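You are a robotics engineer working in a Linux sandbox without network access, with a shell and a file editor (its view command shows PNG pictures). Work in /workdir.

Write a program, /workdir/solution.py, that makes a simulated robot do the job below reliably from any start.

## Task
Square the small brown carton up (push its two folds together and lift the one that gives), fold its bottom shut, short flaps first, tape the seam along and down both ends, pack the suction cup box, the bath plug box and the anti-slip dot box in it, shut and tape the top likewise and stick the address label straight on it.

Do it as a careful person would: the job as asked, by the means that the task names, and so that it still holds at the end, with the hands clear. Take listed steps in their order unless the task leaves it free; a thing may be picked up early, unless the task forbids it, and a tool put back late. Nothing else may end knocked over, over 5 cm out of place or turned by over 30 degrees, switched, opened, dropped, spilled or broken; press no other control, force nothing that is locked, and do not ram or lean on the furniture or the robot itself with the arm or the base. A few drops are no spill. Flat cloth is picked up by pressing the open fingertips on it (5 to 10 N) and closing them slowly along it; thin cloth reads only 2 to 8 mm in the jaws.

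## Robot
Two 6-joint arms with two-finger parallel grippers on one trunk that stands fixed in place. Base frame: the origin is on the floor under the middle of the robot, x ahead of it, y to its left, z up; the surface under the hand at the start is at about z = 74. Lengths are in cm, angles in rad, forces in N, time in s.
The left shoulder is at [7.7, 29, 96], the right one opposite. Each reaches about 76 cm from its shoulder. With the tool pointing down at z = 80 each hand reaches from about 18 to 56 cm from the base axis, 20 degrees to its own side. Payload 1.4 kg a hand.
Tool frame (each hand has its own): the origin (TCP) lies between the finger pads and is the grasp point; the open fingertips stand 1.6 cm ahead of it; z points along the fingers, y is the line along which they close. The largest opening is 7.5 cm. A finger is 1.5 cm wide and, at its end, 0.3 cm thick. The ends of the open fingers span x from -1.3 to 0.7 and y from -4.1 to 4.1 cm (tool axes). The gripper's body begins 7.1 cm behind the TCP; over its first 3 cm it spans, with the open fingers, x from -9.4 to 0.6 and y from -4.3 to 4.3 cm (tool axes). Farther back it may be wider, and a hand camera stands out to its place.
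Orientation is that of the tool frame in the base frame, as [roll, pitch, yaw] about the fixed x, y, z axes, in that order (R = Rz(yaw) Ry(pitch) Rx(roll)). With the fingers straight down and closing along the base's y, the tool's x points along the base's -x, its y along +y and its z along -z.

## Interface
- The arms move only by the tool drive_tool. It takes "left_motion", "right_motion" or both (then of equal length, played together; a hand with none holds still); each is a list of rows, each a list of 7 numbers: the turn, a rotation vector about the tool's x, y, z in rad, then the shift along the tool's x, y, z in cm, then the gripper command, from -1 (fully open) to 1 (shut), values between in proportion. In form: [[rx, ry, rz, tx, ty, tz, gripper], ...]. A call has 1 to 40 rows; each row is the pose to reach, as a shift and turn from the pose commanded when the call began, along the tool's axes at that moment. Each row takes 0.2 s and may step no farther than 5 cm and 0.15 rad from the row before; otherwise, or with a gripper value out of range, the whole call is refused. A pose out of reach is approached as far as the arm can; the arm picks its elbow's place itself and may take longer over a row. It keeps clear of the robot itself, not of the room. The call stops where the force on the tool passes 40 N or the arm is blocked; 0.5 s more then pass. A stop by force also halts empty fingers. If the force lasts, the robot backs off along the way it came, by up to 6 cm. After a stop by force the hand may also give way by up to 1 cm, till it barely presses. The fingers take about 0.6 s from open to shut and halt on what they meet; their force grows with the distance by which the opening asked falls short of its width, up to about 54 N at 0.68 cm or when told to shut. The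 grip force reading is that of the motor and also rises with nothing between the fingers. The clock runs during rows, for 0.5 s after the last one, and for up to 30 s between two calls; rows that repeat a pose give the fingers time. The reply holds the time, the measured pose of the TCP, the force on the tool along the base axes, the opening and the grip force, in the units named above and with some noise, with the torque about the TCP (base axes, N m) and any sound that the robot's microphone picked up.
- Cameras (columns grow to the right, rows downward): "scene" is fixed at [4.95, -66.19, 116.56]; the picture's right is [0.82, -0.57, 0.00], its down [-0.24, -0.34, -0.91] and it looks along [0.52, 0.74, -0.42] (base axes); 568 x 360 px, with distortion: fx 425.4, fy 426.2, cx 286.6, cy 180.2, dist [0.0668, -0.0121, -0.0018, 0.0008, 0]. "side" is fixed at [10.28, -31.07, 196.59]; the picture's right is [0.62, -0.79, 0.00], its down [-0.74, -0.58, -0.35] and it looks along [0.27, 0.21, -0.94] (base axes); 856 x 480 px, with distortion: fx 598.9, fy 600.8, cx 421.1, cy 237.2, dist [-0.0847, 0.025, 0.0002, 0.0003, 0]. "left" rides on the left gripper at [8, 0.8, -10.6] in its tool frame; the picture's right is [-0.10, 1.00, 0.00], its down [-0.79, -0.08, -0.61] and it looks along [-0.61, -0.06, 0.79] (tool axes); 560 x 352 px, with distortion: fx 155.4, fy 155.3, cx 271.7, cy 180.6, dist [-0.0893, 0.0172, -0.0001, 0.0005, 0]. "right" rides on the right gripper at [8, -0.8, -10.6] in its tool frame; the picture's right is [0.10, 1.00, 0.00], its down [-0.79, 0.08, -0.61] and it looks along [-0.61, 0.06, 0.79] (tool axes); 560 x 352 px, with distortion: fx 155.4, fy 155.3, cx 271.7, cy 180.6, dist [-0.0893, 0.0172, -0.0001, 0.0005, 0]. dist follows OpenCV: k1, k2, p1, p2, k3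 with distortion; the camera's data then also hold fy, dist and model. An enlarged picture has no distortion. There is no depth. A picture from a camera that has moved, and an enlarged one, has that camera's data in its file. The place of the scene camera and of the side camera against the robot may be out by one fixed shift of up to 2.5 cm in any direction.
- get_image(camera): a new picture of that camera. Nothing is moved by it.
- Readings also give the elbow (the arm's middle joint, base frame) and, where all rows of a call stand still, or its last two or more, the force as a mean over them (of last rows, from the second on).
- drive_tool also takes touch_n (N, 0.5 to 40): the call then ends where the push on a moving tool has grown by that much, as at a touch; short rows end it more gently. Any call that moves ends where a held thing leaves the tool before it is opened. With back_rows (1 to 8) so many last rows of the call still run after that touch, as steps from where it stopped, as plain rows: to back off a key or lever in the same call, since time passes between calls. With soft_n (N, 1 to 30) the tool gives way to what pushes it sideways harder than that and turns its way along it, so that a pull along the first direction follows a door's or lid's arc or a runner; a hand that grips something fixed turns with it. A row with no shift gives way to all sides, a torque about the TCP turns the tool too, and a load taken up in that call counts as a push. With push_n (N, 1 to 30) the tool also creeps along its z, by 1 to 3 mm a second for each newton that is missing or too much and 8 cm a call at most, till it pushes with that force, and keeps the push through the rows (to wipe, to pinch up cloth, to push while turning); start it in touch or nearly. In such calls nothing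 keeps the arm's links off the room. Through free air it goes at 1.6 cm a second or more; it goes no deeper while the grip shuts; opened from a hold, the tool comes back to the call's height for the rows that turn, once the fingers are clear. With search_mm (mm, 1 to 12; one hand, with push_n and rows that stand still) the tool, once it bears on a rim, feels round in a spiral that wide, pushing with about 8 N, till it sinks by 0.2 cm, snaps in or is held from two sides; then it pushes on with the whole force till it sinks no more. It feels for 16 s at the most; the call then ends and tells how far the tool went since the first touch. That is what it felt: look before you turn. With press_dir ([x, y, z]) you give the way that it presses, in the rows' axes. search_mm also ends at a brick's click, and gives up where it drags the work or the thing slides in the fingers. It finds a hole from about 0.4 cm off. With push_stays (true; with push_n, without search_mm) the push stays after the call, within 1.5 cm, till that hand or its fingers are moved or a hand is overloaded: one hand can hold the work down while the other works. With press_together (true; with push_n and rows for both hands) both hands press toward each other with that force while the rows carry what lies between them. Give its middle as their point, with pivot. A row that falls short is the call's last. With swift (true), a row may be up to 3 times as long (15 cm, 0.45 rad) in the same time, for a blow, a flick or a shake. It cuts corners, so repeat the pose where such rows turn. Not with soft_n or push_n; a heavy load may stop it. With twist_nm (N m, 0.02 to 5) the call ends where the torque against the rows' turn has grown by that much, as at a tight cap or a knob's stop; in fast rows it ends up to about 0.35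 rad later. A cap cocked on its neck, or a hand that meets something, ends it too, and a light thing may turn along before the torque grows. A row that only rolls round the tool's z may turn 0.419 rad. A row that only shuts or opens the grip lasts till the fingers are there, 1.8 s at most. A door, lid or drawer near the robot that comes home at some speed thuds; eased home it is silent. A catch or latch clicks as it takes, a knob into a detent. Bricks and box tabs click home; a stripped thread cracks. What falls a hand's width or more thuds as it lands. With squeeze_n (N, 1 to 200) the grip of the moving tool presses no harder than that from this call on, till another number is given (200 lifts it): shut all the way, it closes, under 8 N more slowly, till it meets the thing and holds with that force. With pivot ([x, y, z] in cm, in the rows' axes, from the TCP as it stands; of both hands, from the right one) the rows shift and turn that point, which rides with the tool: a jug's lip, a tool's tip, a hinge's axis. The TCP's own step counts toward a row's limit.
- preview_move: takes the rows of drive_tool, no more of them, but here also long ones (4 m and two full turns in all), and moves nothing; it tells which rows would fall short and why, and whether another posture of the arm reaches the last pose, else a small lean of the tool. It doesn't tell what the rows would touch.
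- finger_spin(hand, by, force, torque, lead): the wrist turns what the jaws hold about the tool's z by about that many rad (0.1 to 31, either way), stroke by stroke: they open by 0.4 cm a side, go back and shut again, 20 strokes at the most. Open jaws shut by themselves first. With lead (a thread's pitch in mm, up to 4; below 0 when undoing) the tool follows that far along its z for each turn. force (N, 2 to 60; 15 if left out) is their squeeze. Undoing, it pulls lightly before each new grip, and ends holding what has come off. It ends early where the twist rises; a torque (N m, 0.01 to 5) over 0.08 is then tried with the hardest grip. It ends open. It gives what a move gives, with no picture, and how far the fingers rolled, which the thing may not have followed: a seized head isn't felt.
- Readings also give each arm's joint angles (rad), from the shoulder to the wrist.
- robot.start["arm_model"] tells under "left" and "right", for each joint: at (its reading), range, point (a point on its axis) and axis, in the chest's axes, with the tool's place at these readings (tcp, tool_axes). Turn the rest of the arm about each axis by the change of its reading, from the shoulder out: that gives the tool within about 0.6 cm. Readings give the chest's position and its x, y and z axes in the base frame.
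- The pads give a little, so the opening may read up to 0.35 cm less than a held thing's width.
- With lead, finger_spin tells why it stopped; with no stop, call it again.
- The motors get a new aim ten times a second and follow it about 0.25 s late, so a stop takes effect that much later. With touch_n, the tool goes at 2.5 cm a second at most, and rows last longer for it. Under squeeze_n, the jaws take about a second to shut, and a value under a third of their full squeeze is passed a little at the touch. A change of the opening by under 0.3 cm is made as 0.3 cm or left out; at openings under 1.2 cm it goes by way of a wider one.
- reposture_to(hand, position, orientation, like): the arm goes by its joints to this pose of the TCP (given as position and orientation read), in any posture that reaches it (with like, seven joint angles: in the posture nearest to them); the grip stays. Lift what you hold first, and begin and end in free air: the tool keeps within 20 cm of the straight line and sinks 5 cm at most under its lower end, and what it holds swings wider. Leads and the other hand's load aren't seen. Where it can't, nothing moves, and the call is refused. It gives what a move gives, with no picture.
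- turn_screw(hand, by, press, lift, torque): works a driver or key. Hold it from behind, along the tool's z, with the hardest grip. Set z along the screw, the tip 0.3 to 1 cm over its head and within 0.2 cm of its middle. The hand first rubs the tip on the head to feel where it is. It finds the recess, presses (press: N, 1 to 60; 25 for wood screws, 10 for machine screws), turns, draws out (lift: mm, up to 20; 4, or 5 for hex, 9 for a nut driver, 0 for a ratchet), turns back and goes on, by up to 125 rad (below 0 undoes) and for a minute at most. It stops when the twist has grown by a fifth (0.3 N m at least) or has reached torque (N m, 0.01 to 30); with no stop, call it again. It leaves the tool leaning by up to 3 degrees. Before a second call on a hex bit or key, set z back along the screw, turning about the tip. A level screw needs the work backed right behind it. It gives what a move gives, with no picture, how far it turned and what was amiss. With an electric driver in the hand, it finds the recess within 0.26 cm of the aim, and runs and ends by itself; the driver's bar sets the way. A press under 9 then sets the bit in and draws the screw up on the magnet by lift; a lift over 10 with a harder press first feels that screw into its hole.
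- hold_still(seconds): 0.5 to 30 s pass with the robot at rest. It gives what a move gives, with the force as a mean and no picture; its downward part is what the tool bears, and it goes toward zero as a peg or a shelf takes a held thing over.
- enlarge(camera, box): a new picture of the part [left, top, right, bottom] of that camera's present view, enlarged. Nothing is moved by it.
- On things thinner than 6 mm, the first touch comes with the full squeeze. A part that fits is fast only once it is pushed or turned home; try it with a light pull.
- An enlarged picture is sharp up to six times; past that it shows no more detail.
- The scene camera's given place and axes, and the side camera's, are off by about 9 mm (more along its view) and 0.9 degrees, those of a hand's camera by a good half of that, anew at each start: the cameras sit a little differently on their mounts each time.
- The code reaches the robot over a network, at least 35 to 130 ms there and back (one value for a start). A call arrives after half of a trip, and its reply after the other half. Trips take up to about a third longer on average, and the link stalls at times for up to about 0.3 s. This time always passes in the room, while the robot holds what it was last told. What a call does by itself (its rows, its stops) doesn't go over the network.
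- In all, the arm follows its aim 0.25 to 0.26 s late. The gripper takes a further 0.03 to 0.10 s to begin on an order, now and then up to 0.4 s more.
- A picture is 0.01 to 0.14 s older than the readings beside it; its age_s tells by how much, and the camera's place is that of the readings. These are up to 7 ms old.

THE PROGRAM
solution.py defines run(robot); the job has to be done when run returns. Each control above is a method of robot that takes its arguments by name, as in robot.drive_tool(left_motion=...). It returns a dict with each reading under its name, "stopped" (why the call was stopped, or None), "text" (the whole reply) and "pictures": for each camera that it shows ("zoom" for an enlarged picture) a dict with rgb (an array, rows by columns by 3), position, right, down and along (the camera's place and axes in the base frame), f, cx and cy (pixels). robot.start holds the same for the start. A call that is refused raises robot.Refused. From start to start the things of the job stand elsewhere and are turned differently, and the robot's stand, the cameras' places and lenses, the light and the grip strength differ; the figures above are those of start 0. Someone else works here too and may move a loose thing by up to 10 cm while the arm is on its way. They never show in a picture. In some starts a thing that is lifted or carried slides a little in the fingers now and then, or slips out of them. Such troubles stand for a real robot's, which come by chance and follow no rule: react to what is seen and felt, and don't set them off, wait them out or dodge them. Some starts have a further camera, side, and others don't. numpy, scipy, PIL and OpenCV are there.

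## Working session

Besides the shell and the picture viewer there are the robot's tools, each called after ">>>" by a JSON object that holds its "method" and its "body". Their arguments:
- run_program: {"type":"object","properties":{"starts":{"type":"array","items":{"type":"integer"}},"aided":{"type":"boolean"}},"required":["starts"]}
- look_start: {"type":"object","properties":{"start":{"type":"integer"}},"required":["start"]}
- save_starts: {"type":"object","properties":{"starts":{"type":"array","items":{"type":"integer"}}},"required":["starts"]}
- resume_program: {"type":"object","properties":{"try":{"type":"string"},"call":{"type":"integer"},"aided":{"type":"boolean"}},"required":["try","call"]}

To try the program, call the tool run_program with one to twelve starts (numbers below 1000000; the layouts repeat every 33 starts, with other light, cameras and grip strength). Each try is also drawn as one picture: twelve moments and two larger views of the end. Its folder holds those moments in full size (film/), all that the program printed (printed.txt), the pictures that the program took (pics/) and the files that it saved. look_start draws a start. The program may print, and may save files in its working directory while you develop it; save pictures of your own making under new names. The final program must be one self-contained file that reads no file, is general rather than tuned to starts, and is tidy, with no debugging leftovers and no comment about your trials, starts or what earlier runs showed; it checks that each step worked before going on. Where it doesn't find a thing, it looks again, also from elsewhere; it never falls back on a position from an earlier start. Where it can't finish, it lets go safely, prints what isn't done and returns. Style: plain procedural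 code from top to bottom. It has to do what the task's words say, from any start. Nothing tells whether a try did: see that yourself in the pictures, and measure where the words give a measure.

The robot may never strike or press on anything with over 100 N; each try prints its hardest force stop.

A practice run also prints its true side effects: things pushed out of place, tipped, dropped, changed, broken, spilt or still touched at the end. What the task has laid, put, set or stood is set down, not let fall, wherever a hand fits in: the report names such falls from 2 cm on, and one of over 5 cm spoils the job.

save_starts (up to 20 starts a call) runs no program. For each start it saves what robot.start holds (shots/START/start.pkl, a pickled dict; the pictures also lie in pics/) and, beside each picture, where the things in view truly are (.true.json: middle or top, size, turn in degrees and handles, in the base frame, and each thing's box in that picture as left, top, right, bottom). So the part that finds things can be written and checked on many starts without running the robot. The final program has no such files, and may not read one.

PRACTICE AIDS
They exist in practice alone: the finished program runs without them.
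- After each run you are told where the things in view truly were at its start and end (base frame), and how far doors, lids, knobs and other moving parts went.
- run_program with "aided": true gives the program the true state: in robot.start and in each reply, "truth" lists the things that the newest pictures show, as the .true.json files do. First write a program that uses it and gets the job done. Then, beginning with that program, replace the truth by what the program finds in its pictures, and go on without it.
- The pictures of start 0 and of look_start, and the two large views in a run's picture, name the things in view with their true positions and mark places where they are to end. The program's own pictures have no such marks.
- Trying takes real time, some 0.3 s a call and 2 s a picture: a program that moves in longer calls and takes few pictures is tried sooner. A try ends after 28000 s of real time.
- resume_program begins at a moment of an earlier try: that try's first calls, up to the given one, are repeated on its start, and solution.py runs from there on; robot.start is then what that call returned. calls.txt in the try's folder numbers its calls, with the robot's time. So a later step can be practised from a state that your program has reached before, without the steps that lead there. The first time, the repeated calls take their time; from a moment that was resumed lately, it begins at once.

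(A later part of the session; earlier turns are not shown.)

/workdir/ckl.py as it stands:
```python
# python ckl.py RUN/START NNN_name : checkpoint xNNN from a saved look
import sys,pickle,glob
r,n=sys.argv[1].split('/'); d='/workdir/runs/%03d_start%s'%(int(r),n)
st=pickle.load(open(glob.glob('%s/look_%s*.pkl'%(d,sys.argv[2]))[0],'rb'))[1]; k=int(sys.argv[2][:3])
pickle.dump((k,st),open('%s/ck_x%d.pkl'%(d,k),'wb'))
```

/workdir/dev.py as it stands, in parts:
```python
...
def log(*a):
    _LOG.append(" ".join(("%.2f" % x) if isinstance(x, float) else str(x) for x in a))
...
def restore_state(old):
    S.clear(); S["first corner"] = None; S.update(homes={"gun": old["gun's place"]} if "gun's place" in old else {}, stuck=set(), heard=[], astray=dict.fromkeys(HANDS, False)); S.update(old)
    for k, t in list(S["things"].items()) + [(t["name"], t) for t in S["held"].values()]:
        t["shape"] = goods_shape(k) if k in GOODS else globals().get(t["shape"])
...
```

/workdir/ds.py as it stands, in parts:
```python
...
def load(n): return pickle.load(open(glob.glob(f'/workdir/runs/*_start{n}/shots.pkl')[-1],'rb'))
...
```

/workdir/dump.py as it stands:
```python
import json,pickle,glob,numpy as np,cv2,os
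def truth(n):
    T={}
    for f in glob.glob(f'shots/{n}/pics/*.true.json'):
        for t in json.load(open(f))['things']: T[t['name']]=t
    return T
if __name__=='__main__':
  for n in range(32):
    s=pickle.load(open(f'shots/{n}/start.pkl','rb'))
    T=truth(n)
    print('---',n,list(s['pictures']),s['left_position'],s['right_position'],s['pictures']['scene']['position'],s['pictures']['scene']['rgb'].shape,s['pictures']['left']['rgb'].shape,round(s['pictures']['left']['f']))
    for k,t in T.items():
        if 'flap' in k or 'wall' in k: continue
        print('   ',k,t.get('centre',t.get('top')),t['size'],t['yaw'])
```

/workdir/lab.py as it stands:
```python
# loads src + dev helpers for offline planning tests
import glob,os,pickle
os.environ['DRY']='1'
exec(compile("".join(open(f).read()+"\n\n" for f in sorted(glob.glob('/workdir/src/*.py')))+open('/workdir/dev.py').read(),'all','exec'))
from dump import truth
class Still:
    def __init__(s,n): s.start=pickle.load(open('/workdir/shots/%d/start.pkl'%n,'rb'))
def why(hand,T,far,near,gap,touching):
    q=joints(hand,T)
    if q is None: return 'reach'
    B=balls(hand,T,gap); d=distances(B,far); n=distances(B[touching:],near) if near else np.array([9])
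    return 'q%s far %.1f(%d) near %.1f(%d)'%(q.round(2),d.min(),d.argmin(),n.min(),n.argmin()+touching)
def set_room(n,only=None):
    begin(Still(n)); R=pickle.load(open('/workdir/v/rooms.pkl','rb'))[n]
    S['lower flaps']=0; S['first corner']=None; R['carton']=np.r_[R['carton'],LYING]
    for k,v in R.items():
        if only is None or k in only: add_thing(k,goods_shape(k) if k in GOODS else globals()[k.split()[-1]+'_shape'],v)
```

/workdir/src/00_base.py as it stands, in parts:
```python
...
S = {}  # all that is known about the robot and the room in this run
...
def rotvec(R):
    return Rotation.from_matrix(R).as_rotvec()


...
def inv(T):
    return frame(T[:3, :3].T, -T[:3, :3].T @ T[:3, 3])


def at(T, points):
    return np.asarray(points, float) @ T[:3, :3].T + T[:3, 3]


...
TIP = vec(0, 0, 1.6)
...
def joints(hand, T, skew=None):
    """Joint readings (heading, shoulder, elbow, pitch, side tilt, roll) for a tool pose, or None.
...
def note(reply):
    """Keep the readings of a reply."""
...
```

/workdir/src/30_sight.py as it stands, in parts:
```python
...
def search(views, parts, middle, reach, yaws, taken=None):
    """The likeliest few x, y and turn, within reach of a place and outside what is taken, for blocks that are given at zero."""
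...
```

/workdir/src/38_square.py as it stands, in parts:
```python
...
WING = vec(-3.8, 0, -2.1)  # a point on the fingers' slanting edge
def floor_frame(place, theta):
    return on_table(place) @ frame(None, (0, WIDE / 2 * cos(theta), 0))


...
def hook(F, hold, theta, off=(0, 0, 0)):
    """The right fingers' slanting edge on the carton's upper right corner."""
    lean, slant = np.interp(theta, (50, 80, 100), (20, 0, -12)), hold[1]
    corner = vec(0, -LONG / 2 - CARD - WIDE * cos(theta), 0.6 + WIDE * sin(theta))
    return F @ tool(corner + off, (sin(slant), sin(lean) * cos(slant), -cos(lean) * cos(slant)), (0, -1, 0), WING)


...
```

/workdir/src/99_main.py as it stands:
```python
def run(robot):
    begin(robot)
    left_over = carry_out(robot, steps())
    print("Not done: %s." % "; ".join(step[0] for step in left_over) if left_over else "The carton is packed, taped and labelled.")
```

```bash
cd /workdir && export OMP_NUM_THREADS=1; grep -h -A3 "^! bend" runs/07[0-9]_start*/log.txt runs/08*_start*/log.txt | grep -v "^--" | grep -E "bend|hook" | cut -c1-100 | paste - - - | sed 's/|[^|]*|/|/g' | cut -c1-200; cat k24.py; cat k59.py
```

```text
! bend 1.50 (-1, 20) (-1, 15)	  hook 102 wall 106 | [51.7 -4.3 81.6] yaw -1 tip 90	  hook 142 wall 135 | LOW  -5   0  10  -0 [51.5 -2.9 80. ] yaw -6 tip 94
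! bend 1.50 (-1, 15) (-1, 15)	  hook 102 wall 104 | [ 48.3 -12.   81.8] yaw -6 tip 90	  hook 142 wall 135 | LOW  -7   0  12  -0 [ 48.  -10.4  80. ] yaw -11 tip 94
! bend 1.50 (-1, 0) (-1, 15)	  hook 102 wall 102 | [48.8 -0.9 81.8] yaw 11 tip 90	  hook 142 wall 135 | [48.3  4.8 79.7] yaw 11 tip 90
! bend 1.50 (-1, 0) (-1, 15)	  hook 102 wall 88 | [ 37.6 -12.4  82. ] yaw -13 tip 90	  hook 142 wall 135 | [39.4 -5.5 79.6] yaw -12 tip 90
! bend 1.50 (-1, 0) (-1, -25)	  hook 102 wall 95 | [ 40.6 -13.7  82. ] yaw 5 tip 90	  hook 142 wall 135 | [40.2 -7.4 79.6] yaw 6 tip 90
! bend 1.50 (-1, 0) (-1, 15)	  hook 102 wall 104 | [43.8 -2.  81.8] yaw 0 tip 90	  hook 142 wall 135 | [44.1  2.4 79.7] yaw 0 tip 90
! bend 1.50 (-1, 5) (-1, 15)	  hook 102 wall 100 | [39.   5.2 81.9] yaw -6 tip 90	  hook 142 wall 135 | LOW  -3   0   6  -0 [39.5  8.8 79.8] yaw -8 tip 91
! bend 1.50 (-1, 0) (-1, -10)	  hook 102 wall 104 | [40.1 -9.7 81.8] yaw 3 tip 90	  hook 142 wall 135 | [40.  -5.2 79.6] yaw 6 tip 90
! bend 1.50 (-1, 15) (-1, 15)	  hook 102 wall 109 | [51.6 -4.  81.4] yaw -1 tip 90	  hook 142 wall 135 | LOW  -6   1  11  -0 [51.3 -2.6 80. ] yaw -5 tip 94
! bend 1.50 (-1, 10) (-1, 15)	  hook 102 wall 101 | [48.  -1.2 81.9] yaw -8 tip 90	  hook 142 wall 135 | [48.8  4.4 79.7] yaw -8 tip 90
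! bend 1.49 (-1, 15) (-1, 15)	  hook 102 wall 106 | [45.   3.4 81.6] yaw 7 tip 90	  hook 142 wall 135 | LOW  -6   0  10  -0 [44.6  4.6 80. ] yaw 2 tip 94
! bend 1.50 (-1, 15) (-1, 15)	  hook 102 wall 106 | [ 47.3 -12.8  81.6] yaw 2 tip 90	  hook 142 wall 135 | LOW   ?  -0   9  -0 [ 47.5 -10.2  79.8] yaw -1 tip 92
! bend 1.50 (-1, 20) (-1, 15)	  hook 102 wall 96 | [48.2 -3.6 81.9] yaw -3 tip 90	  hook 142 wall 135 | LOW  -6   0  10  -0 [48.1 -1.3 80. ] yaw -8 tip 94
! bend 1.07 (-1, 5) (-1, 15)	  hook 102 wall 96 | LOW   0   0  13   0 [36.5  1.2 82. ] yaw 12 tip 90	  hook 142 wall 135 | LOW  -8   1  13   0 [35.2  2.6 79.9] yaw 8 tip 93
! bend 1.50 (-1, 0) (-1, -25)	  hook 102 wall 98 | [ 40.5 -13.1  81.9] yaw 4 tip 90	  hook 142 wall 135 | [40.3 -7.3 79.6] yaw 5 tip 90
! bend 1.50 (-1, 15) (-1, 15)	  hook 102 wall 110 | [48.2  5.5 81.4] yaw 6 tip 90	  hook 142 wall 135 | LOW  -6   0  10  -0 [47.6  6.7 80. ] yaw 2 tip 94
! bend 1.29 (-1, 40) (-1, 15)	  hook 102 wall 96 | [ 42.  -10.6  82. ] yaw -30 tip 90	  hook 142 wall 135 | [45.4 -5.1 79.6] yaw -30 tip 90
! bend 1.50 (-1, 0) (-1, -25)	  hook 102 wall 96 | [ 40.3 -13.5  82. ] yaw 5 tip 90	  hook 142 wall 135 | [40.  -7.6 79.7] yaw 5 tip 90
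! bend 1.46 (-1, 20) (-1, 15)	  hook 102 wall 82 | [41.2 -6.4 81.8] yaw 2 tip 90	  hook 142 wall 135 | LOW  -5   0   9   ? [41.3 -4.2 79.7] yaw 3 tip 90
! bend 1.50 (-1, 0) (-1, 15)	  hook 102 wall 94 | [38.9 -0.  82. ] yaw 11 tip 90	  hook 142 wall 135 | [38.1  7.1 79.7] yaw 11 tip 90
! bend 1.50 (-1, 15) (-1, 15)	  hook 102 wall 89 | [50.  -6.3 82. ] yaw -4 tip 90	  hook 142 wall 135 | LOW  -4  -1   8   ? [50.3 -4.9 79.7] yaw -8 tip 90
! bend 1.50 (-1, 0) (-1, 15)	  hook 102 wall 109 | [41.3 -7.  81.5] yaw 4 tip 90	  hook 142 wall 135 | [41.5 -2.5 79.7] yaw 4 tip 90
! bend 1.50 (-1, 5) (-1, 15)	  hook 102 wall 95 | [41.4 -1.7 82. ] yaw -9 tip 90	  hook 142 wall 135 | [41.7  0.6 80.6] yaw -10 tip 91
! bend 1.50 (-1, 30) (-1, 15)	  hook 102 wall 105 | [ 39.9 -11.5  81.6] yaw -9 tip 90	  hook 142 wall 135 | [40.9 -7.1 79.7] yaw -9 tip 90
! bend 1.46 (-1, -15) (-1, 15)	  hook 102 wall 89 | [37.2  5.3 81.9] yaw 4 tip 90	  hook 142 wall 135 | [37.4 11.9 79.6] yaw 0 tip 90
! bend 1.24 (-1, 15) (1, 15)	  hook 102 wall 101 | [ 47.9 -11.3  81.8] yaw 5 tip 90	  hook 142 wall 135 | LOW   ?   0  10  -0 [47.6 -8.4 79.8] yaw 1 tip 92
! bend 1.50 (-1, 0) (-1, 15)	  hook 102 wall 107 | [50.6 -6.2 81.5] yaw -5 tip 90	  hook 142 wall 135 | [51.2 -2.3 79.7] yaw -5 tip 90
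! bend 1.45 (-1, 15) (-1, 15)	  hook 102 wall 104 | [43.3 -4.1 81.7] yaw -4 tip 90	  hook 142 wall 135 | [44.1  0.7 79.7] yaw -4 tip 90
! bend 1.41 (-1, -10) (-1, 40)	  hook 102 wall 108 | [38.7 24.8 81.7] yaw 28 tip 90	  hook 142 wall 135 | [37.2 29.7 79.6] yaw 27 tip 90
! bend 1.50 (-1, 5) (-1, 40)	  hook 102 wall 113 | [42.4 22.5 81.4] yaw 41 tip 90	  hook 142 wall 135 | [40.2 25.9 79.7] yaw 48 tip 90
! bend 1.50 (-1, 20) (-1, 35)	  hook 102 wall 108 | [53.3  3.7 81.6] yaw -10 tip 90	  hook 142 wall 135 | [55.   9.  79.6] yaw -8 tip 90
! bend 1.46 (-1, 0) (1, -25)	  hook 102 wall 97 | [ 40.4 -13.3  81.9] yaw 5 tip 90	  hook 142 wall 135 | [40.1 -7.6 79.7] yaw 5 tip 90
! bend 1.41 (-1, 0) (1, 0)	  hook 102 wall 106 | [40.3 -9.1 81.8] yaw 3 tip 90	  hook 142 wall 135 | [40.1 -4.7 79.7] yaw 5 tip 90
! bend 1.50 (-1, 0) (-1, 15)	  hook 102 wall 109 | [48.1 -6.8 81.7] yaw 6 tip 90	  hook 142 wall 135 | [48.3 -2.1 79.7] yaw 7 tip 90
! bend 0.72 (-1, 30) (-1, 35)	  hook 102 wall 110 | [47.8 16.3 81.5] yaw 32 tip 90	  hook 142 wall 135 | [46.2 21.  79.7] yaw 33 tip 90
! bend 1.50 (-1, 0) (-1, 15)	  hook 102 wall 104 | [44.1 -2.4 81.7] yaw 3 tip 90	  hook 142 wall 135 | [44.3  2.4 79.6] yaw 5 tip 90
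! bend 1.25 (-1, -20) (-1, 30)	  hook 102 wall 115 | [40.7 18.7 81.1] yaw 39 tip 90	  hook 142 wall 135 | [37.6 25.3 79.7] yaw 38 tip 90
! bend 1.50 (-1, 10) (-1, 40)	  hook 102 wall 100 | [43.5 20.9 81.9] yaw 47 tip 90	  hook 142 wall 135 | [41.  25.3 79.7] yaw 50 tip 90
! bend 1.50 (-1, 15) (-1, 15)	  hook 102 wall 109 | [ 46.5 -12.6  81.4] yaw 4 tip 90	  hook 142 wall 135 | LOW   ?   0   9  -0 [ 47.4 -10.3  79.8] yaw -2 tip 91
! bend 1.50 (-1, 0) (-1, -15)	  hook 102 wall 112 | [36.1 -7.1 81.3] yaw 13 tip 90	  hook 142 wall 135 | [35.4 -2.9 79.7] yaw 14 tip 90
! bend 1.50 (-1, 0) (-1, -25)	  hook 102 wall 98 | [ 40.5 -13.   81.9] yaw 5 tip 90	  hook 142 wall 135 | [40.1 -7.2 79.6] yaw 6 tip 90
! bend 1.50 (-1, 5) (-1, 15)	  hook 102 wall 104 | [39.1  6.2 81.7] yaw -6 tip 90	  hook 142 wall 135 | [39.4  8.8 79.8] yaw -8 tip 91
! bend 1.50 (-1, 15) (-1, 20)	  hook 102 wall 105 | [48.2  5.4 81.7] yaw 7 tip 90	  hook 142 wall 135 | LOW  -5  -1   9   ? [48.   6.1 79.9] yaw 1 tip 93
! bend 1.50 (-1, 20) (-1, 15)	  hook 102 wall 103 | [42.  -5.4 81.8] yaw -6 tip 90	  hook 142 wall 135 | LOW  -7   0  11  -0 [41.7 -3.5 80.1] yaw -10 tip 94
! bend 1.50 (-1, 0) (-1, 15)	  hook 102 wall 111 | [48.2 -7.2 81.4] yaw 6 tip 90	  hook 142 wall 135 | [48.6 -2.5 79.7] yaw 6 tip 90
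! bend 1.29 (-1, 15) (1, 15)	  hook 102 wall 106 | [ 47.5 -10.6  81.7] yaw 6 tip 90	  hook 142 wall 135 | LOW   ?   0   8  -0 [47.9 -8.7 79.8] yaw 0 tip 92
! bend 1.23 (-1, -15) (1, 40)	  hook 102 wall 108 | [38.1 23.8 81.7] yaw 33 tip 90	  hook 142 wall 135 | [36.4 29.1 79.7] yaw 32 tip 90
! bend 1.50 (-1, 10) (-1, 15)	  hook 102 wall 83 | [47.9 -2.5 81.9] yaw -9 tip 90	  hook 142 wall 135 | [49.2  4.9 79.6] yaw -9 tip 90
! bend 1.50 (-1, 15) (-1, 15)	  hook 102 wall 109 | [ 46.7 -12.1  81.4] yaw 3 tip 90	  hook 142 wall 135 | LOW   ?   0   9  -0 [ 47.3 -10.   79.8] yaw -2 tip 92
! bend 1.50 (-1, 20) (-1, 40)	  hook 102 wall 106 | [53.3  3.6 81.7] yaw -10 tip 90	  hook 142 wall 135 | [55.   9.  79.6] yaw -9 tip 90
! bend 1.50 (-1, 0) (-1, 15)	  hook 102 wall 107 | [48.7 -0.7 81.7] yaw 10 tip 90	  hook 142 wall 135 | [48.5  4.3 79.7] yaw 11 tip 90
! bend 1.50 (-1, 0) (-1, 15)	  hook 102 wall 88 | [ 37.6 -13.2  82. ] yaw -19 tip 90	  hook 142 wall 135 | [40.  -6.7 79.7] yaw -19 tip 90
! bend 1.50 (-1, 0) (-1, 15)	  hook 102 wall 86 | [ 37.7 -12.6  81.9] yaw -12 tip 90	  hook 142 wall 135 | [39.8 -6.6 79.6] yaw -12 tip 90
! bend 1.50 (-1, 0) (-1, -25)	  hook 102 wall 96 | [ 40.7 -13.7  82. ] yaw 5 tip 90	  hook 142 wall 135 | [40.4 -7.8 79.7] yaw 5 tip 90
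! bend 1.50 (-1, 0) (-1, 15)	  hook 102 wall 112 | [48.3 -7.1 81.4] yaw 5 tip 90	  hook 142 wall 135 | [48.7 -2.4 79.7] yaw 5 tip 90
! bend 1.50 (-1, 0) (-1, 15)	  hook 102 wall 104 | [38.7  1.2 81.7] yaw 10 tip 90	  hook 142 wall 135 | [38.5  6.2 79.6] yaw 11 tip 90
! bend 0.75 (-1, 30) (-1, 35)	  hook 102 wall 118 | [48.2 15.3 81.1] yaw 32 tip 90	  hook 142 wall 135 | [46.5 21.  79.7] yaw 32 tip 90
! bend 1.50 (-1, 40) (-1, 15)	  hook 102 wall 87 | [35.8 -5.7 82. ] yaw -14 tip 90	  hook 142 wall 135 | [38.2  1.6 79.7] yaw -14 tip 90
! bend 1.50 (-1, 0) (-1, -15)	  hook 102 wall 108 | [35.9 -7.1 81.5] yaw 13 tip 90	  hook 142 wall 135 | [35.3 -2.7 79.7] yaw 14 tip 90
! bend 1.50 (-1, 0) (-1, -5)	  hook 102 wall 104 | [36.8 -3.  81.8] yaw 16 tip 90	  hook 142 wall 135 | [35.8  1.5 79.6] yaw 16 tip 90
! bend 1.34 (-1, -15) (-1, 30)	  hook 102 wall 108 | [40.5 19.3 81.6] yaw 40 tip 90	  hook 142 wall 135 | [37.8 24.5 79.7] yaw 40 tip 90
! bend 1.50 (-1, -15) (-1, 30)	  hook 102 wall 112 | [41.1 18.7 81.3] yaw 38 tip 90	  hook 142 wall 135 | [38.5 24.2 79.7] yaw 37 tip 90
! bend 1.50 (-1, 15) (-1, 15)	  hook 102 wall 79 | [ 39.  -13.2  81.8] yaw -27 tip 90	  hook 142 wall 135 | [42.8 -6.3 79.6] yaw -26 tip 90
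! bend 0.28 (-1, 40) (1, 10)	  hook 102 wall 58 | [39.7 -7.6 80.7] yaw -32 tip 90	  hook 142 wall 24 | [47.7  5.  77.4] yaw -32 tip 90
! bend -0.16 (-1, 20) (1, 15)	  hook 102 wall 93 | [39.1 -5.5 82. ] yaw -24 tip 90	  hook 142 wall 135 | [42.2  0.7 79.7] yaw -24 tip 90
! bend 0.21 (-1, 20) (-1, 15)	  hook 102 wall 74 | [ 42.2 -11.5  81.6] yaw -28 tip 90	  hook 142 wall 41 | [49.5  0.3 80.9] yaw -33 tip 90
! bend 0.56 (-1, 40) (-1, 15)	  hook 102 wall 89 | [43.8 -7.5 82. ] yaw -27 tip 90	  hook 142 wall 135 | [47.5 -1.6 79.7] yaw -29 tip 90
exec(open('/workdir/lab.py').read())
import sys
r,s=sys.argv[1].split('/'); d='/workdir/runs/%03d_start%s'%(int(r),s)
n,old=pickle.load(open(d+'/ck_%s.pkl'%sys.argv[2],'rb')); restore_state(old)
rec=pickle.load(open(d+'/rec.pkl','rb')); hand=sys.argv[4]
want=[i for part in sys.argv[3].split(',') for i in range(int(part.split('-')[0]),int(part.split('-')[-1])+1)]
last=None
for (n,name,kw,r,a0),nx in zip(rec,rec[1:]):
    if n in want and name!='get_image':
        note(r); A=nx[4][hand]; P=S['pose'][hand]
        if np.allclose(A,a0[hand]) and not r['stopped']: continue
        print(n,(P-A)[:3,3].round(1),np.degrees(rotvec(P[:3,:3]@A[:3,:3].T)).round(1),S['force'][hand].round(0),(r['stopped'] or '')[:40])
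exec(open('/workdir/lab.py').read())
import sys,re
np.set_printoptions(precision=1,suppress=True,linewidth=200)
for a in sys.argv[1:]:
    r,s=a.split('/'); d='/workdir/runs/%03d_start%s'%(int(r),s)
    n,old=pickle.load(open(d+'/ck_s1.pkl','rb')); restore_state(old)
    rec=pickle.load(open(d+'/rec.pkl','rb')); L=open(d+'/log.txt').read().split('\n')
    i=[k for k,l in enumerate(L) if 'push (12, 10)' in l][0]
    m=[x for x in [re.match(r'#(\d+) see carton +\[(.*?)\] \[(.*?)\]',l) for l in L[:i]] if x][-1]; n0=int(m[1]); nums=np.r_[np.array(m[2].split(),float),np.array(m[3].split(),float)[:1]]
    F=floor_frame(nums,2)@frame(None,(0,0.8,0))
    print(a,[l for l in L[:i] if 'lifting' in l][-1][15:],'yaw',nums[2])
    k=0; out=[]
    for (n,name,kw,r_,a0),nx in zip(rec,rec[1:]):
        if n>n0 and name=='drive_tool' and k<4 and (k or at(nx[4]['right'],TIP)[2]<74.1 and at(nx[4]['left'],TIP)[2]<74.1):
            note(r_); k+=1
            print('  ',*['%s tip %s aim %s F %s'%(h[0],at(inv(F)@S['pose'][h],TIP),at(inv(F)@nx[4][h],TIP),(F[:3,:3].T@S['force'][h]).round(0)) for h in HANDS])
```

```bash
cd /workdir && cat src/00_base.py
```

```text
"""Erect, tape, pack, shut and label a small carton with two arms."""
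import math
import re
from itertools import compress, product

import cv2
import numpy as np
from scipy.optimize import least_squares
from scipy.spatial.transform import Rotation

HANDS = ("left", "right")
OPEN, SHUT = -1.0, 1.0
UP = np.array([0.0, 0.0, 1.0])
S = {}  # all that is known about the robot and the room in this run


class Failed(Exception):
    """A step could not be done."""


# ---------------------------------------------------------------- geometry

def vec(*values):
    return np.array(values, float)


def unit(v):
    v = np.asarray(v, float)
    return v / np.linalg.norm(v)


def cross(a, b):
    return np.array([a[1] * b[2] - a[2] * b[1], a[2] * b[0] - a[0] * b[2], a[0] * b[1] - a[1] * b[0]])


def wrap(angle, period=360.0):
    return (angle + period / 2) % period - period / 2


def turn(axis, degrees):
    """Rotation matrix about an axis."""
    return cv2.Rodrigues(unit(axis) * math.radians(degrees))[0]


def rotvec(R):
    return Rotation.from_matrix(R).as_rotvec()


def frame(R=None, p=(0, 0, 0)):
    T = np.eye(4)
    if R is not None:
        T[:3, :3] = R
    T[:3, 3] = p
    return T


def inv(T):
    return frame(T[:3, :3].T, -T[:3, :3].T @ T[:3, 3])


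def at(T, points):
    return np.asarray(points, float) @ T[:3, :3].T + T[:3, 3]


def shifted(T, by):
    return frame(T[:3, :3], T[:3, 3] + by)


def turned(T, point, axis, degrees):
    R = turn(axis, degrees)
    return frame(R @ T[:3, :3], point + R @ (T[:3, 3] - point))


def blend(A, B, t):
    R = A[:3, :3] @ cv2.Rodrigues(rotvec(A[:3, :3].T @ B[:3, :3]) * t)[0]
    return frame(R, A[:3, 3] + t * (B[:3, 3] - A[:3, 3]))


def apart(A, B):
    """Distance in cm and angle in rad between two poses."""
    c = (np.trace(A[:3, :3].T @ B[:3, :3]) - 1) / 2
    return np.linalg.norm(A[:3, 3] - B[:3, 3]), math.acos(min(1.0, max(-1.0, c)))


def tool(point, z, x, local=(0, 0, 0)):
    """Tool pose with the fingers along z, its x axis toward x and the tool's point `local` at `point`."""
    z = unit(z)
    x = unit(np.asarray(x, float) - z * (z @ np.asarray(x, float)))
    R = np.column_stack([x, cross(z, x), z])
    return frame(R, np.asarray(point, float) - R @ np.asarray(local, float))


# ---------------------------------------------------------------- the arms

ARM_BASE = {"left": vec(6, 30, 96), "right": vec(6, -30, 96)}
UPPER_ARM, FOREARM, WRIST_LINK, TILT_MOTOR = 26.4, 25.23, 7.4, 9.5
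WRIST = vec(-4.4, 0, -16.63)
TIP = vec(0, 0, 1.6)
AS_READ = np.zeros(9)
STIFFNESS = vec(76, 76, 80, 12.5, 10.3, 10)  # N m a rad
JOINT_PLAY = np.radians([0.22, 0.7, 0.7, 0.6, 0.5, 0.45])  # by so much a joint trails its command
JOINT_LOW = vec(-2.55, -1.536, 0.035, -1.536, -1.536, -2.059)
JOINT_HIGH = vec(2.55, 2.059, 3.054, 1.536, 1.536, 2.059)


def joints(hand, T, skew=None):
    """Joint readings (heading, shoulder, elbow, pitch, side tilt, roll) for a tool pose, or None.

    An arm's skew is what its joints truly stand at beyond their readings, and the shift of its base."""
    skew = S["skew"][hand] if skew is None else skew
    w = T[:3, :3] @ WRIST + T[:3, 3] - ARM_BASE[hand] - skew[6:]
    heading = math.atan2(w[1], w[0])
    out = vec(math.cos(heading), math.sin(heading), 0)
    side = vec(-out[1], out[0], 0)
    z = T[:3, 2]
    tilt = math.asin(min(1.0, max(-1.0, z @ side)))
    slope = math.atan2(z[2], z @ out)
    r = w @ out - 2.0 - WRIST_LINK * math.cos(slope)
    h = w[2] - WRIST_LINK * math.sin(slope)
    d = math.hypot(r, h)
    c = (d * d - UPPER_ARM ** 2 - FOREARM ** 2) / (2 * UPPER_ARM * FOREARM)
    if abs(c) > 1:
        return None
    bend = math.acos(c)
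    rise = math.atan2(h, r) + math.atan2(FOREARM * math.sin(bend), UPPER_ARM + FOREARM * math.cos(bend))
    shoulder = math.pi / 2 - rise
    elbow = 1.811 - shoulder - (rise - bend)
    pitch = wrap(math.pi / 2 - shoulder - elbow - slope, 2 * math.pi)
    x0 = out * math.sin(slope) - UP * math.cos(slope)
    roll = math.atan2(T[:3, 0] @ cross(z, x0), T[:3, 0] @ x0)
    return vec(heading, shoulder, elbow, pitch, tilt, roll) - skew[:6]


def reached(hand, T):
    q = joints(hand, T)
    if q is None:
        raise Failed("a pose is out of the %s arm's reach" % hand)
    return q


def arm_chain(hand, q, skew=None):
    """Tool pose and the points shoulder, elbow, pitch joint, wrist and end of the tilt motor for joint readings."""
    skew = S["skew"][hand] if skew is None else skew
    q = q + skew[:6]
    out = vec(math.cos(q[0]), math.sin(q[0]), 0)
    side = vec(-out[1], out[0], 0)
    slopes = (math.pi / 2 - q[1], 1.811 - q[1] - q[2], math.pi / 2 - q[1] - q[2] - q[3])
    points = [ARM_BASE[hand] + skew[6:] + 2.0 * out]
    for length, slope in zip((UPPER_ARM, FOREARM, WRIST_LINK), slopes):
        d = out * math.cos(slope) + UP * math.sin(slope)
        points.append(points[-1] + length * d)
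    z = d * math.cos(q[4]) + side * math.sin(q[4])
    x0 = out * math.sin(slope) - UP * math.cos(slope)
    return tool(points[-1], z, x0 * math.cos(q[5]) + cross(z, x0) * math.sin(q[5]), WRIST), points + [points[-1] - TILT_MOTOR * x0]


def slack(hand, T):
    """How far the arm stays from its limits at a tool pose, in rad or in dm of reach; negative when out of reach."""
    q = joints(hand, T)
    if q is None:
        return -1.0
    bend = q[2] + S["skew"][hand][2] - 0.24
    return float(min((q - JOINT_LOW).min(), (JOINT_HIGH - q).min(), 0.65 * bend ** 2 - 0.03, 2.9 - q[2]))


def within_reach(hand, poses):
    """Which of many tool poses are not plainly too far off."""
    return np.linalg.norm(poses[:, :3, :3] @ (WRIST - WRIST_LINK * UP) + poses[:, :3, 3] - ARM_BASE[hand], axis=1) < UPPER_ARM + FOREARM + 3


def bearing(hand, T, force, point=TIP, torque=(0, 0, 0)):
    """The pose to command so that the soft arm stands at T while its `point` pushes with `force` (N)."""
    q, load = joints(hand, T), np.zeros(6)
    if q is None:
        return T
    for i in range(6):
        U = arm_chain(hand, q + 1e-4 * np.eye(6)[i])[0]
        spin = U[:3, :3] @ T[:3, :3].T
        load[i] = (at(U, point) - at(T, point)) @ force / 1e-2 + vec(spin[2, 1], spin[0, 2], spin[1, 0]) @ torque / 1e-4
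    return arm_chain(hand, np.clip(q + load / STIFFNESS, JOINT_LOW + 0.01, JOINT_HIGH - 0.01))[0]


def note(reply):
    """Keep the readings of a reply."""
    for hand in HANDS:
        if hand + "_position" in reply:
            R = Rotation.from_euler("xyz", reply[hand + "_orientation"]).as_matrix()
            S["read"][hand] = frame(R, reply[hand + "_position"])
            q = joints(hand, S["read"][hand], AS_READ)
            S["pose"][hand] = S["read"][hand] if q is None else arm_chain(hand, q)[0]
            S["force"][hand] = np.array(reply[hand + "_ft_force"], float)
            S["gap"][hand] = float(reply[hand + "_finger_gap"])
    S["heard"] += re.findall(r"\w+", " ".join(re.findall("heard: (.*)", reply.get("text", ""))))
    return reply


def skew_for(hand, offsets, shift):
    """The skew for joint offsets in degrees; with no further shift the readings hold straight ahead of the shoulder."""
    work = tool((30, ARM_BASE[hand][1], 99), -UP, (-1, 0, 0))
    skew = np.r_[np.radians(offsets), 0, 0, 0]
    skew[6:] = work[:3, 3] - arm_chain(hand, joints(hand, work, AS_READ), skew)[0][:3, 3] + shift
    return skew


def set_skew(hand, skew):
    for kept in (S["pose"], S["aim"]):
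        kept[hand] = arm_chain(hand, reached(hand, kept[hand]), skew)[0]
    S["skew"][hand] = skew


def gap_command(cm):
    return 1.0 - 2.0 * min(max(cm, 0.0), 7.5) / 7.5


def line(A, B, cm=2.5, rad=0.11, least=1):
    """Poses from A (left out) to B in even steps."""
    d, a = apart(A, B)
    n = max(least, math.ceil(d / cm - 1e-6), math.ceil(a / rad - 1e-6))
    return [blend(A, B, (i + 1) / n) for i in range(n)]


def through(start, poses, cm=2.5, rad=0.11):
    path = []
    for T in poses:
        path += line(path[-1] if path else start, T, cm, rad)
    return path


def ahead_of_friction(hand, path):
    """The poses to command for a path: each joint is led by as much as its friction makes it trail."""
    sent, last = [], joints(hand, S["aim"][hand])
    for T in path:
        q = joints(hand, T)
        if q is not None and last is not None:
            S["lead"][hand] = np.clip(S["lead"][hand] + 4 * (q - last) / JOINT_PLAY, -1, 1)
            T = arm_chain(hand, np.clip(q + S["lead"][hand] * S["play"][hand], JOINT_LOW + 0.005, JOINT_HIGH - 0.005), AS_READ)[0]
        sent.append(T)
        last = q
    return sent


def send(robot, rows, **options):
    """Command some poses in one call. A stop drops the commands of both hands, so a hand that was to hold still is given its own again."""
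    before, motions = dict(S["read"]), {}
    for hand in rows:
        steps = [inv(S["sent"][hand]) @ T for T in rows[hand]]
        motions[hand + "_motion"] = [[float(v) for v in (*rotvec(D[:3, :3]), *D[:3, 3], S["grip"][hand])] for D in steps]
    reply = note(robot.drive_tool(**motions, **options))
    reply = dict(reply, cut_short=bool(reply["stopped"]) or "out of reach" in reply["text"])
    for hand in HANDS:
        S["astray"][hand] |= reply["cut_short"]
        if hand in rows:
            S["sent"][hand] = S["read"][hand] if reply["cut_short"] else rows[hand][-1]
    if reply["stopped"] and len(rows) == 1:
        wanted = dict(S["sent"])
        S["sent"].update({hand: before[hand] for hand in HANDS if hand not in rows})
        count = max(len(line(S["sent"][hand], wanted[hand], 1.0, 0.05)) for hand in HANDS)
        if count > 1:
            send(robot, {hand: line(S["sent"][hand], wanted[hand], least=count) for hand in HANDS})
    return reply


def drive(robot, paths, grips=None, **options):
    """Play lists of tool poses, one a row, given in the base frame for one hand or both."""
    S["grip"].update(grips or {})
    S["views"].clear()
    count = max(len(p) for p in paths.values())
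    rows = {hand: [] for hand in paths}
    for poses in zip(*[ahead_of_friction(hand, path + path[-1:] * (count - len(path))) for hand, path in paths.items()]):
        steps = {hand: ((rows[hand] or [S["sent"][hand]])[-1], T, 4.9, 0.148) for hand, T in zip(paths, poses)}
        parts = max(len(line(*step)) for step in steps.values())
        rows = {hand: rows[hand] + line(*steps[hand], parts) for hand in paths}
    while any(rows.values()):
        reply = send(robot, {hand: rows[hand][:40] for hand in paths}, **options)
        for hand in paths:
            S["aim"][hand] = S["pose"][hand].copy() if reply["cut_short"] else paths[hand][-1]
            S["lead"][hand] *= not reply["cut_short"]
        slipped = re.search(r"row (\d+) \((\w+) hand\): the held thing left", reply["text"])
        if slipped and slipped[2] in S["held"]:
            raise Failed("the %s slipped from the fingers" % S["held"][slipped[2]]["name"])
        if slipped:
            rows = {hand: rows[hand][int(slipped[1]):] or rows[hand][-1:] for hand in paths}
            parts = max(len(line(S["sent"][hand], rows[hand][0], 2.0, 0.1)) for hand in paths)
            rows = {hand: line(S["sent"][hand], rows[hand][0], 2.0, 0.1, parts) + rows[hand][1:] for hand in paths}
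        else:
            rows = {hand: [] if reply["cut_short"] else rows[hand][40:] for hand in paths}
    return reply


def renew_command(robot, hand):
    """After a stop a hand's command is known only roughly; give it anew in the base frame."""
    if S["astray"][hand]:
        T, S["astray"][hand] = S["sent"][hand], False
        try:
            note(robot.reposture_to(hand=hand, position=T[:3, 3].tolist(), orientation=Rotation.from_matrix(T[:3, :3]).as_euler("xyz").tolist()))
        except robot.Refused:
            log("! renew refused")  #DEV
            S["astray"][hand] = True


def move(robot, hand, *poses, cm=2.5, rad=0.11, grip=None, **options):
    path = through(S["aim"][hand], poses, cm, rad)
    return drive(robot, {hand: path}, None if grip is None else {hand: grip}, **options)


def move_both(robot, left, right, cm=2.5, rad=0.11, **options):
    """Take both hands through their lists of poses in step."""
    paths = {hand: [S["aim"][hand]] for hand in HANDS}
    for goals in zip(left, right):
        count = max(len(line(paths[hand][-1], T, cm, rad)) for hand, T in zip(HANDS, goals))
        for hand, T in zip(HANDS, goals):
            paths[hand] += line(paths[hand][-1], T, cm, rad, count)
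    return drive(robot, {hand: path[1:] for hand, path in paths.items()}, **options)


def settle(robot, hand, T, within=0.2):
    """Bring a hand to a pose nearby, and make up for what its readings say it falls short."""
    aim = T
    for _ in range(3):
        move(robot, hand, aim, cm=1.5)
        miss = T[:3, 3] - S["pose"][hand][:3, 3]
        if np.abs(miss).max() < within:
            break
        aim = shifted(aim, np.clip(0.7 * miss, -0.5, 0.5))


def set_grip(robot, hand, value, rows=3, **options):
    return drive(robot, {hand: [S["aim"][hand]] * rows}, {hand: value}, **options)


def wait(robot, seconds):
    note(robot.hold_still(seconds=seconds))


def joint_path(hand, A, B, cm=4.0, rad=0.14):
    """Poses from A to B along a straight line in joint space."""
    a, b = reached(hand, A), reached(hand, B)
    n = 1
    while True:
        path = [arm_chain(hand, a + (b - a) * (i + 1) / n)[0] for i in range(n)]
        steps = np.array([apart(P, Q) for P, Q in zip([A] + path, path)])
        worst = max(steps[:, 0].max() / cm, steps[:, 1].max() / rad)
        if worst <= 1:
            return path
        n = max(n + 1, int(n * worst))


def begin(robot):
    S.clear()
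    S.update(read={}, pose={}, force={}, gap={}, load={}, held={}, things={}, homes={}, stuck=set(), cameras={}, views={}, heard=[], grip=dict.fromkeys(HANDS, OPEN), skew=dict.fromkeys(HANDS, AS_READ))
    note(robot.start)
    S.update(aim=dict(S["pose"]), sent=dict(S["read"]), astray=dict.fromkeys(HANDS, False), lead={hand: np.zeros(6) for hand in HANDS}, play=dict.fromkeys(HANDS, JOINT_PLAY))
```

```bash
cd /workdir && export OMP_NUM_THREADS=1; cat > k60.py <<'E'
exec(open('/workdir/lab.py').read())
import sys,re,glob
np.set_printoptions(precision=1,suppress=True,linewidth=200)
for d in sorted(glob.glob('/workdir/runs/'+sys.argv[1]+'_start*')):
    try:
        n,old=pickle.load(open(d+'/ck_s1.pkl','rb')); restore_state(old)
        rec=pickle.load(open(d+'/rec.pkl','rb')); L=open(d+'/log.txt').read().split('\n')
        i=[k for k,l in enumerate(L) if l.startswith('! bend')][0]
    except Exception as e: continue
    m=[x for x in [re.match(r'#(\d+) see carton +\[(.*?)\] \[(.*?)\]',l) for l in L[:i]] if x][-1]; n0=int(m[1]); nums=np.r_[np.array(m[2].split(),float),np.array(m[3].split(),float)[:2]]
    F=floor_frame(nums,nums[3]); wall=int(re.search(r'wall (\d+)',L[i+1])[1])
    if len(sys.argv)>2 and not (wall<90 or wall>109): continue
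    for (n,name,kw,r_,a0),nx in zip(rec,rec[1:]):
        if n>n0 and name=='drive_tool' and 'left_motion' not in kw and at(inv(F)@nx[4]['right'],WING)[1]>-10 and at(nx[4]['left'],TIP)[2]<74.3:
            note(r_)
            print(d[-12:],'wall',wall,'yaw',nums[2],'F',F[:2,3].round(),L[i][7:],'L',at(inv(F)@S['pose']['left'],TIP)[1:],'R',at(inv(F)@S['pose']['right'],WING),'aim',at(inv(F)@nx[4]['right'],WING),(F[:3,:3].T@S['force']['right']).round(0),np.degrees(F[:3,:3].T@rotvec(S['pose']['right'][:3,:3]@hook(F,(0,int(L[i].split()[-1][:-1])),102)[:3,:3].T)).round(0), np.degrees(joints('right',S['pose']['right'])).round(0))
            break
E
python k60.py '0[78]*' x
```

```text
070_start145 wall 88 yaw -13.0 F [ 37. -13.] 1.50 (-1, 0) (-1, 15) L [11.7  0.2] R [ 0.2 -8.9 16.4] aim [-0.8 -7.8 14. ] [-4. -3. 16.] [-3. -1. -0.] [ 26.   8. 121.  46. -20. -50.]
071_start183 wall 110 yaw 6.0 F [49.  2.] 1.50 (-1, 15) (-1, 15) L [11.8  0. ] R [-0.7 -7.1 14.2] aim [-1.3 -7.5 12.4] [-4. -4.  4.] [2. 3. 1.] [ 35.  51.  60.  63. -14. -58.]
073_start217 wall 82 yaw -6.0 F [42. -6.] 1.46 (-1, 20) (-1, 15) L [11.9  1. ] R [ -0.3 -10.2  16.6] aim [-1.  -7.8 13.5] [-3. -5. 14.] [-6. -0. -1.] [ 30.  24. 101.  54. -22. -52.]
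073_start220 wall 89 yaw -4.0 F [50. -8.] 1.50 (-1, 15) (-1, 15) L [12.3  0.1] R [-0.  -8.3 16.5] aim [-1.3 -7.5 12.9] [-2. -1. 13.] [-1. -1.  0.] [ 23.  35.  83.  52. -16. -63.]
073_start225 wall 89 yaw 3.0 F [37.  5.] 1.46 (-1, -15) (-1, 15) L [12.1  1. ] R [ 0.2 -8.7 16.8] aim [-1.  -7.8 13.4] [-2. -4. 12.] [-1. -2.  0.] [ 47.  30.  91.  55. -19. -42.]Traceback (most recent call last):
  File "/workdir/k60.py", line 11, in <module>
    F=floor_frame(nums,nums[3]); wall=int(re.search(r'wall (\d+)',L[i+1])[1])
                                          ~~~~~~~~~~~~~~~~~~~~~~~~~~~~~~~^^^
TypeError: 'NoneType' object is not subscriptable
```

```bash
cd /workdir && export OMP_NUM_THREADS=1; sed -i "s/wall=int(re.search(r'wall (\\\\d+)',L\[i+1\])\[1\])/wall=int(re.search(r'hook 102 wall (\\\\d+)','\\\\n'.join(L[i:]))[1])/" k60.py; python k60.py '0[78]*' x 2>&1 | tail -22
```

```text
070_start145 wall 88 yaw -13.0 F [ 37. -13.] 1.50 (-1, 0) (-1, 15) L [11.7  0.2] R [ 0.2 -8.9 16.4] aim [-0.8 -7.8 14. ] [-4. -3. 16.] [-3. -1. -0.] [ 26.   8. 121.  46. -20. -50.]
071_start183 wall 110 yaw 6.0 F [49.  2.] 1.50 (-1, 15) (-1, 15) L [11.8  0. ] R [-0.7 -7.1 14.2] aim [-1.3 -7.5 12.4] [-4. -4.  4.] [2. 3. 1.] [ 35.  51.  60.  63. -14. -58.]
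073_start217 wall 82 yaw -6.0 F [42. -6.] 1.46 (-1, 20) (-1, 15) L [11.9  1. ] R [ -0.3 -10.2  16.6] aim [-1.  -7.8 13.5] [-3. -5. 14.] [-6. -0. -1.] [ 30.  24. 101.  54. -22. -52.]
073_start220 wall 89 yaw -4.0 F [50. -8.] 1.50 (-1, 15) (-1, 15) L [12.3  0.1] R [-0.  -8.3 16.5] aim [-1.3 -7.5 12.9] [-2. -1. 13.] [-1. -1.  0.] [ 23.  35.  83.  52. -16. -63.]
073_start225 wall 89 yaw 3.0 F [37.  5.] 1.46 (-1, -15) (-1, 15) L [12.1  1. ] R [ 0.2 -8.7 16.8] aim [-1.  -7.8 13.4] [-2. -4. 12.] [-1. -2.  0.] [ 47.  30.  91.  55. -19. -42.]
074_start233 wall 113 yaw 36.0 F [45. 20.] 1.50 (-1, 5) (-1, 40) L [12.1 -0.1] R [-0.3 -5.8 15.1] aim [-2.5 -7.2 10.1] [-4.  0.  6.] [2. 0. 3.] [ 51.  55.  60.  24. -15. -79.]
074_start254 wall 110 yaw 31.0 F [49. 13.] 0.72 (-1, 30) (-1, 35) L [11.6 -0.1] R [-0.1 -6.4 15.1] aim [-2.4 -7.1 10.4] [0. 0. 5.] [2. 0. 3.] [ 42.  55.  59.  34. -11. -82.]
075_start265 wall 115 yaw 40.0 F [41. 18.] 1.25 (-1, -20) (-1, 30) L [10.6  3.4] R [ 0.4 -6.7 15.3] aim [-2.3 -7.1 10.8] [-4. -1.  6.] [ 1. -1.  2.] [ 51.  54.  58.  40. -14. -79.]
075_start276 wall 112 yaw 13.0 F [36. -9.] 1.50 (-1, 0) (-1, -15) L [10.7  0.9] R [-0.  -7.5 14.3] aim [ 0.  -7.3 13.7] [-0. -1.  2.] [ 2.  1. -0.] [ 27.  37.  85.  77.  -7. -74.]
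075_start284 wall 111 yaw 6.0 F [49. -9.] 1.50 (-1, 0) (-1, 15) L [10.9  0.3] R [-0.5 -7.3 14.2] aim [-1.5 -7.4 12.7] [ 1. -0.  3.] [2. 2. 1.] [ 22.  37.  84.  50. -13. -71.]
080_start301 wall 83 yaw -9.0 F [48. -3.] 1.50 (-1, 10) (-1, 15) L [12.7  0.3] R [ 0.2 -9.2 16.9] aim [-1.1 -7.7 13. ] [-3. -4. 12.] [-3. -2.  0.] [ 31.  40.  75.  63. -23. -50.]
080_start308 wall 88 yaw -20.0 F [ 37. -14.] 1.50 (-1, 0) (-1, 15) L [11.7 -0. ] R [ 0.1 -8.9 16.4] aim [-0.7 -7.8 14. ] [-3. -4. 13.] [-3. -1.  1.] [ 26.  10. 119.  51. -21. -46.]
080_start310 wall 86 yaw -14.0 F [ 37. -13.] 1.50 (-1, 0) (-1, 15) L [11.7  0. ] R [ 0.1 -9.2 16.4] aim [-0.9 -7.8 14. ] [-2. -5. 14.] [-3. -1.  1.] [ 26.   8. 121.  46. -20. -49.]
080_start317 wall 112 yaw 5.0 F [49. -9.] 1.50 (-1, 0) (-1, 15) L [10.9  0.2] R [-0.6 -7.1 14.2] aim [-1.5 -7.5 12.7] [-3. -2.  2.] [2. 2. 1.] [ 22.  37.  84.  51. -13. -71.]
080_start320 wall 118 yaw 32.0 F [49. 14.] 0.75 (-1, 30) (-1, 35) L [11.   0.9] R [-0.2 -6.8 14.2] aim [-2.4 -7.1 10.3] [-3. -2.  4.] [2. 1. 2.] [ 42.  56.  58.  35. -11. -83.]
080_start326 wall 87 yaw -16.0 F [36. -6.] 1.50 (-1, 40) (-1, 15) L [11.6 -0.2] R [-0.  -9.2 16.5] aim [-0.7 -7.8 14. ] [-3. -4. 14.] [-3. -1.  1.] [ 39.  16. 111.  56. -22. -33.]
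081_start298 wall 112 yaw 39.0 F [42. 17.] 1.50 (-1, -15) (-1, 30) L [11.   0.7] R [-0.  -6.8 14.8] aim [-2.3 -7.  10.8] [-3. -0.  5.] [2. 1. 2.] [ 49.  55.  57.  42. -12. -80.]
081_start308 wall 79 yaw -27.0 F [ 39. -13.] 1.50 (-1, 15) (-1, 15) L [12.5 -0. ] R [  0.1 -10.   16.3] aim [-0.6 -7.7 14. ] [ 0. -5. 11.] [-6. -1.  1.] [ 27.  14. 114.  57. -23. -38.]
081_start326 wall 58 yaw -31.0 F [40. -7.] 0.28 (-1, 40) (1, 10) L [12.7  2.4] R [ -0.4 -11.9  15.1] aim [-0.5 -7.6 13.9] [  1. -10.   4.] [-10.   1.  -0.] [ 34.  27. 100.  69. -17. -22.]
082_start341 wall 74 yaw -29.0 F [ 42. -11.] 0.21 (-1, 20) (-1, 15) L [12.4 -0. ] R [ -0.  -10.6  16.2] aim [-0.7 -7.7 13.8] [-0. -5. 13.] [-7. -1.  1.] [ 27.  22. 104.  61. -23. -36.]
082_start359 wall 89 yaw -28.0 F [43. -8.] 0.56 (-1, 40) (-1, 15) L [12.   0.1] R [-0.1 -8.8 16.6] aim [-0.6 -7.7 13.7] [-2. -2. 12.] [-2. -1.  1.] [ 32.  27.  96.  62. -21. -29.]
```

```bash
cd /workdir && export OMP_NUM_THREADS=1; python k60.py '0[78]*' 2>&1 | sed -E 's/.*wall ([0-9]+) yaw ([-0-9.]+).* R (\[[^]]*\]).*/\1 \3/' | sort -n | tr '\n' ';' | tr -s ' '; echo; python ckl.py 82/341 094_cart; cat b.py | head -60
```

```text
58 [ -0.4 -11.9 15.1];74 [ -0. -10.6 16.2];79 [ 0.1 -10. 16.3];82 [ -0.3 -10.2 16.6];83 [ 0.2 -9.2 16.9];86 [ 0.1 -9.2 16.4];87 [-0. -9.2 16.5];88 [ 0.1 -8.9 16.4];88 [ 0.2 -8.9 16.4];89 [ 0.2 -8.7 16.8];89 [-0. -8.3 16.5];89 [-0.1 -8.8 16.6];94 [ 0. -8.1 16.4];95 [ 0.1 -7.8 16.6];95 [-0.2 -7.9 16. ];96 [ 0. -7.6 16.3];96 [ 0. -8.3 16.2];96 [ 0.1 -8.1 16.2];96 [-0.1 -8. 15.9];96 [-0.2 -8. 15.9];97 [-0.2 -8. 15.9];98 [-0. -7.7 15.8];98 [-0.1 -7.8 15.8];100 [-0. -7.1 16.3];100 [-0. -7.8 15.6];101 [ 0. -8.4 15.3];101 [-0. -7.7 15.6];102 [-0.2 -7.7 15.1];103 [-0.2 -7.8 14.9];104 [-0.1 -7.5 15. ];104 [-0.1 -7.7 14.7];104 [-0.1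 -7.8 14.8];104 [-0.1 -7.9 14.8];104 [-0.1 -7.9 14.9];104 [-0.3 -7.6 14.7];104 [-0.3 -7.7 14.7];104 [-0.3 -7.8 14.8];105 [-0. -7.6 14.7];105 [-0.1 -7.2 15.1];106 [ 0.1 -7. 15.7];106 [-0.3 -7.2 14.8];106 [-0.3 -7.3 14.8];106 [-0.3 -7.5 14.7];106 [-0.3 -7.6 14.7];106 [-0.6 -7.9 14.6];107 [-0.2 -7.2 14.7];107 [-0.4 -7.2 14.4];108 [ 0.1 -6.4 15.8];108 [ 0.1 -6.9 15.3];108 [ 0.3 -6.4 15.7];108 [-0.1 -7. 15.3];108 [-0.2 -7.8 14.9];109 [-0.3 -7.2 14.5];109 [-0.4 -7.2 14.2];109 [-0.5 -7.4 14.5];109 [-0.8 -7.6 14.3];109 [-0.9 -7.8 14.1];110 [-0.1 -6.4 15.1];110 [-0.7 -7.1 14.2];111 [-0.5 -7.3 14.2];112 [-0. -6.8 14.8];112 [-0. -7.5 14.3];112 [-0.6 -7.1 14.2];113 [-0.3 -5.8 15.1];115 [ 0.4 -6.7 15.3];118 [-0.2 -6.8 14.2];
#!/usr/bin/env python3
# usage: b.py exp/NAME.py [RUNNO:CHECKPOINT]  -> builds solution.py for a dev run
import sys,glob,pickle
src="".join(open(f).read()+"\n\n" for f in sorted(glob.glob('/workdir/src/*.py')) if not f.endswith('99_main.py'))
res='RESUME = None\n'; info=dict(start=0,dir=None)
if len(sys.argv)>2:
    r,c=sys.argv[2].split(':'); r,*s=r.split('/'); d=glob.glob(f'/workdir/runs/{int(r):03d}_start{s[0] if s else "*"}')[0]
    b=open(f'{d}/ck_{c}.pkl','rb').read(); res=f'RESUME = {b!r}\n'
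    info=dict(start=int(d.split('start')[-1]),dir=d,call=pickle.loads(b)[0])
    print('resume try',d.split('/')[-1],'call',pickle.loads(b)[0])
code=src+open('/workdir/dev.py').read()+res+open(sys.argv[1]).read()
compile(code,'solution.py','exec')
open('/workdir/solution.py','w').write(code)
pickle.dump(info,open('/workdir/v/last_build.pkl','wb'))
```

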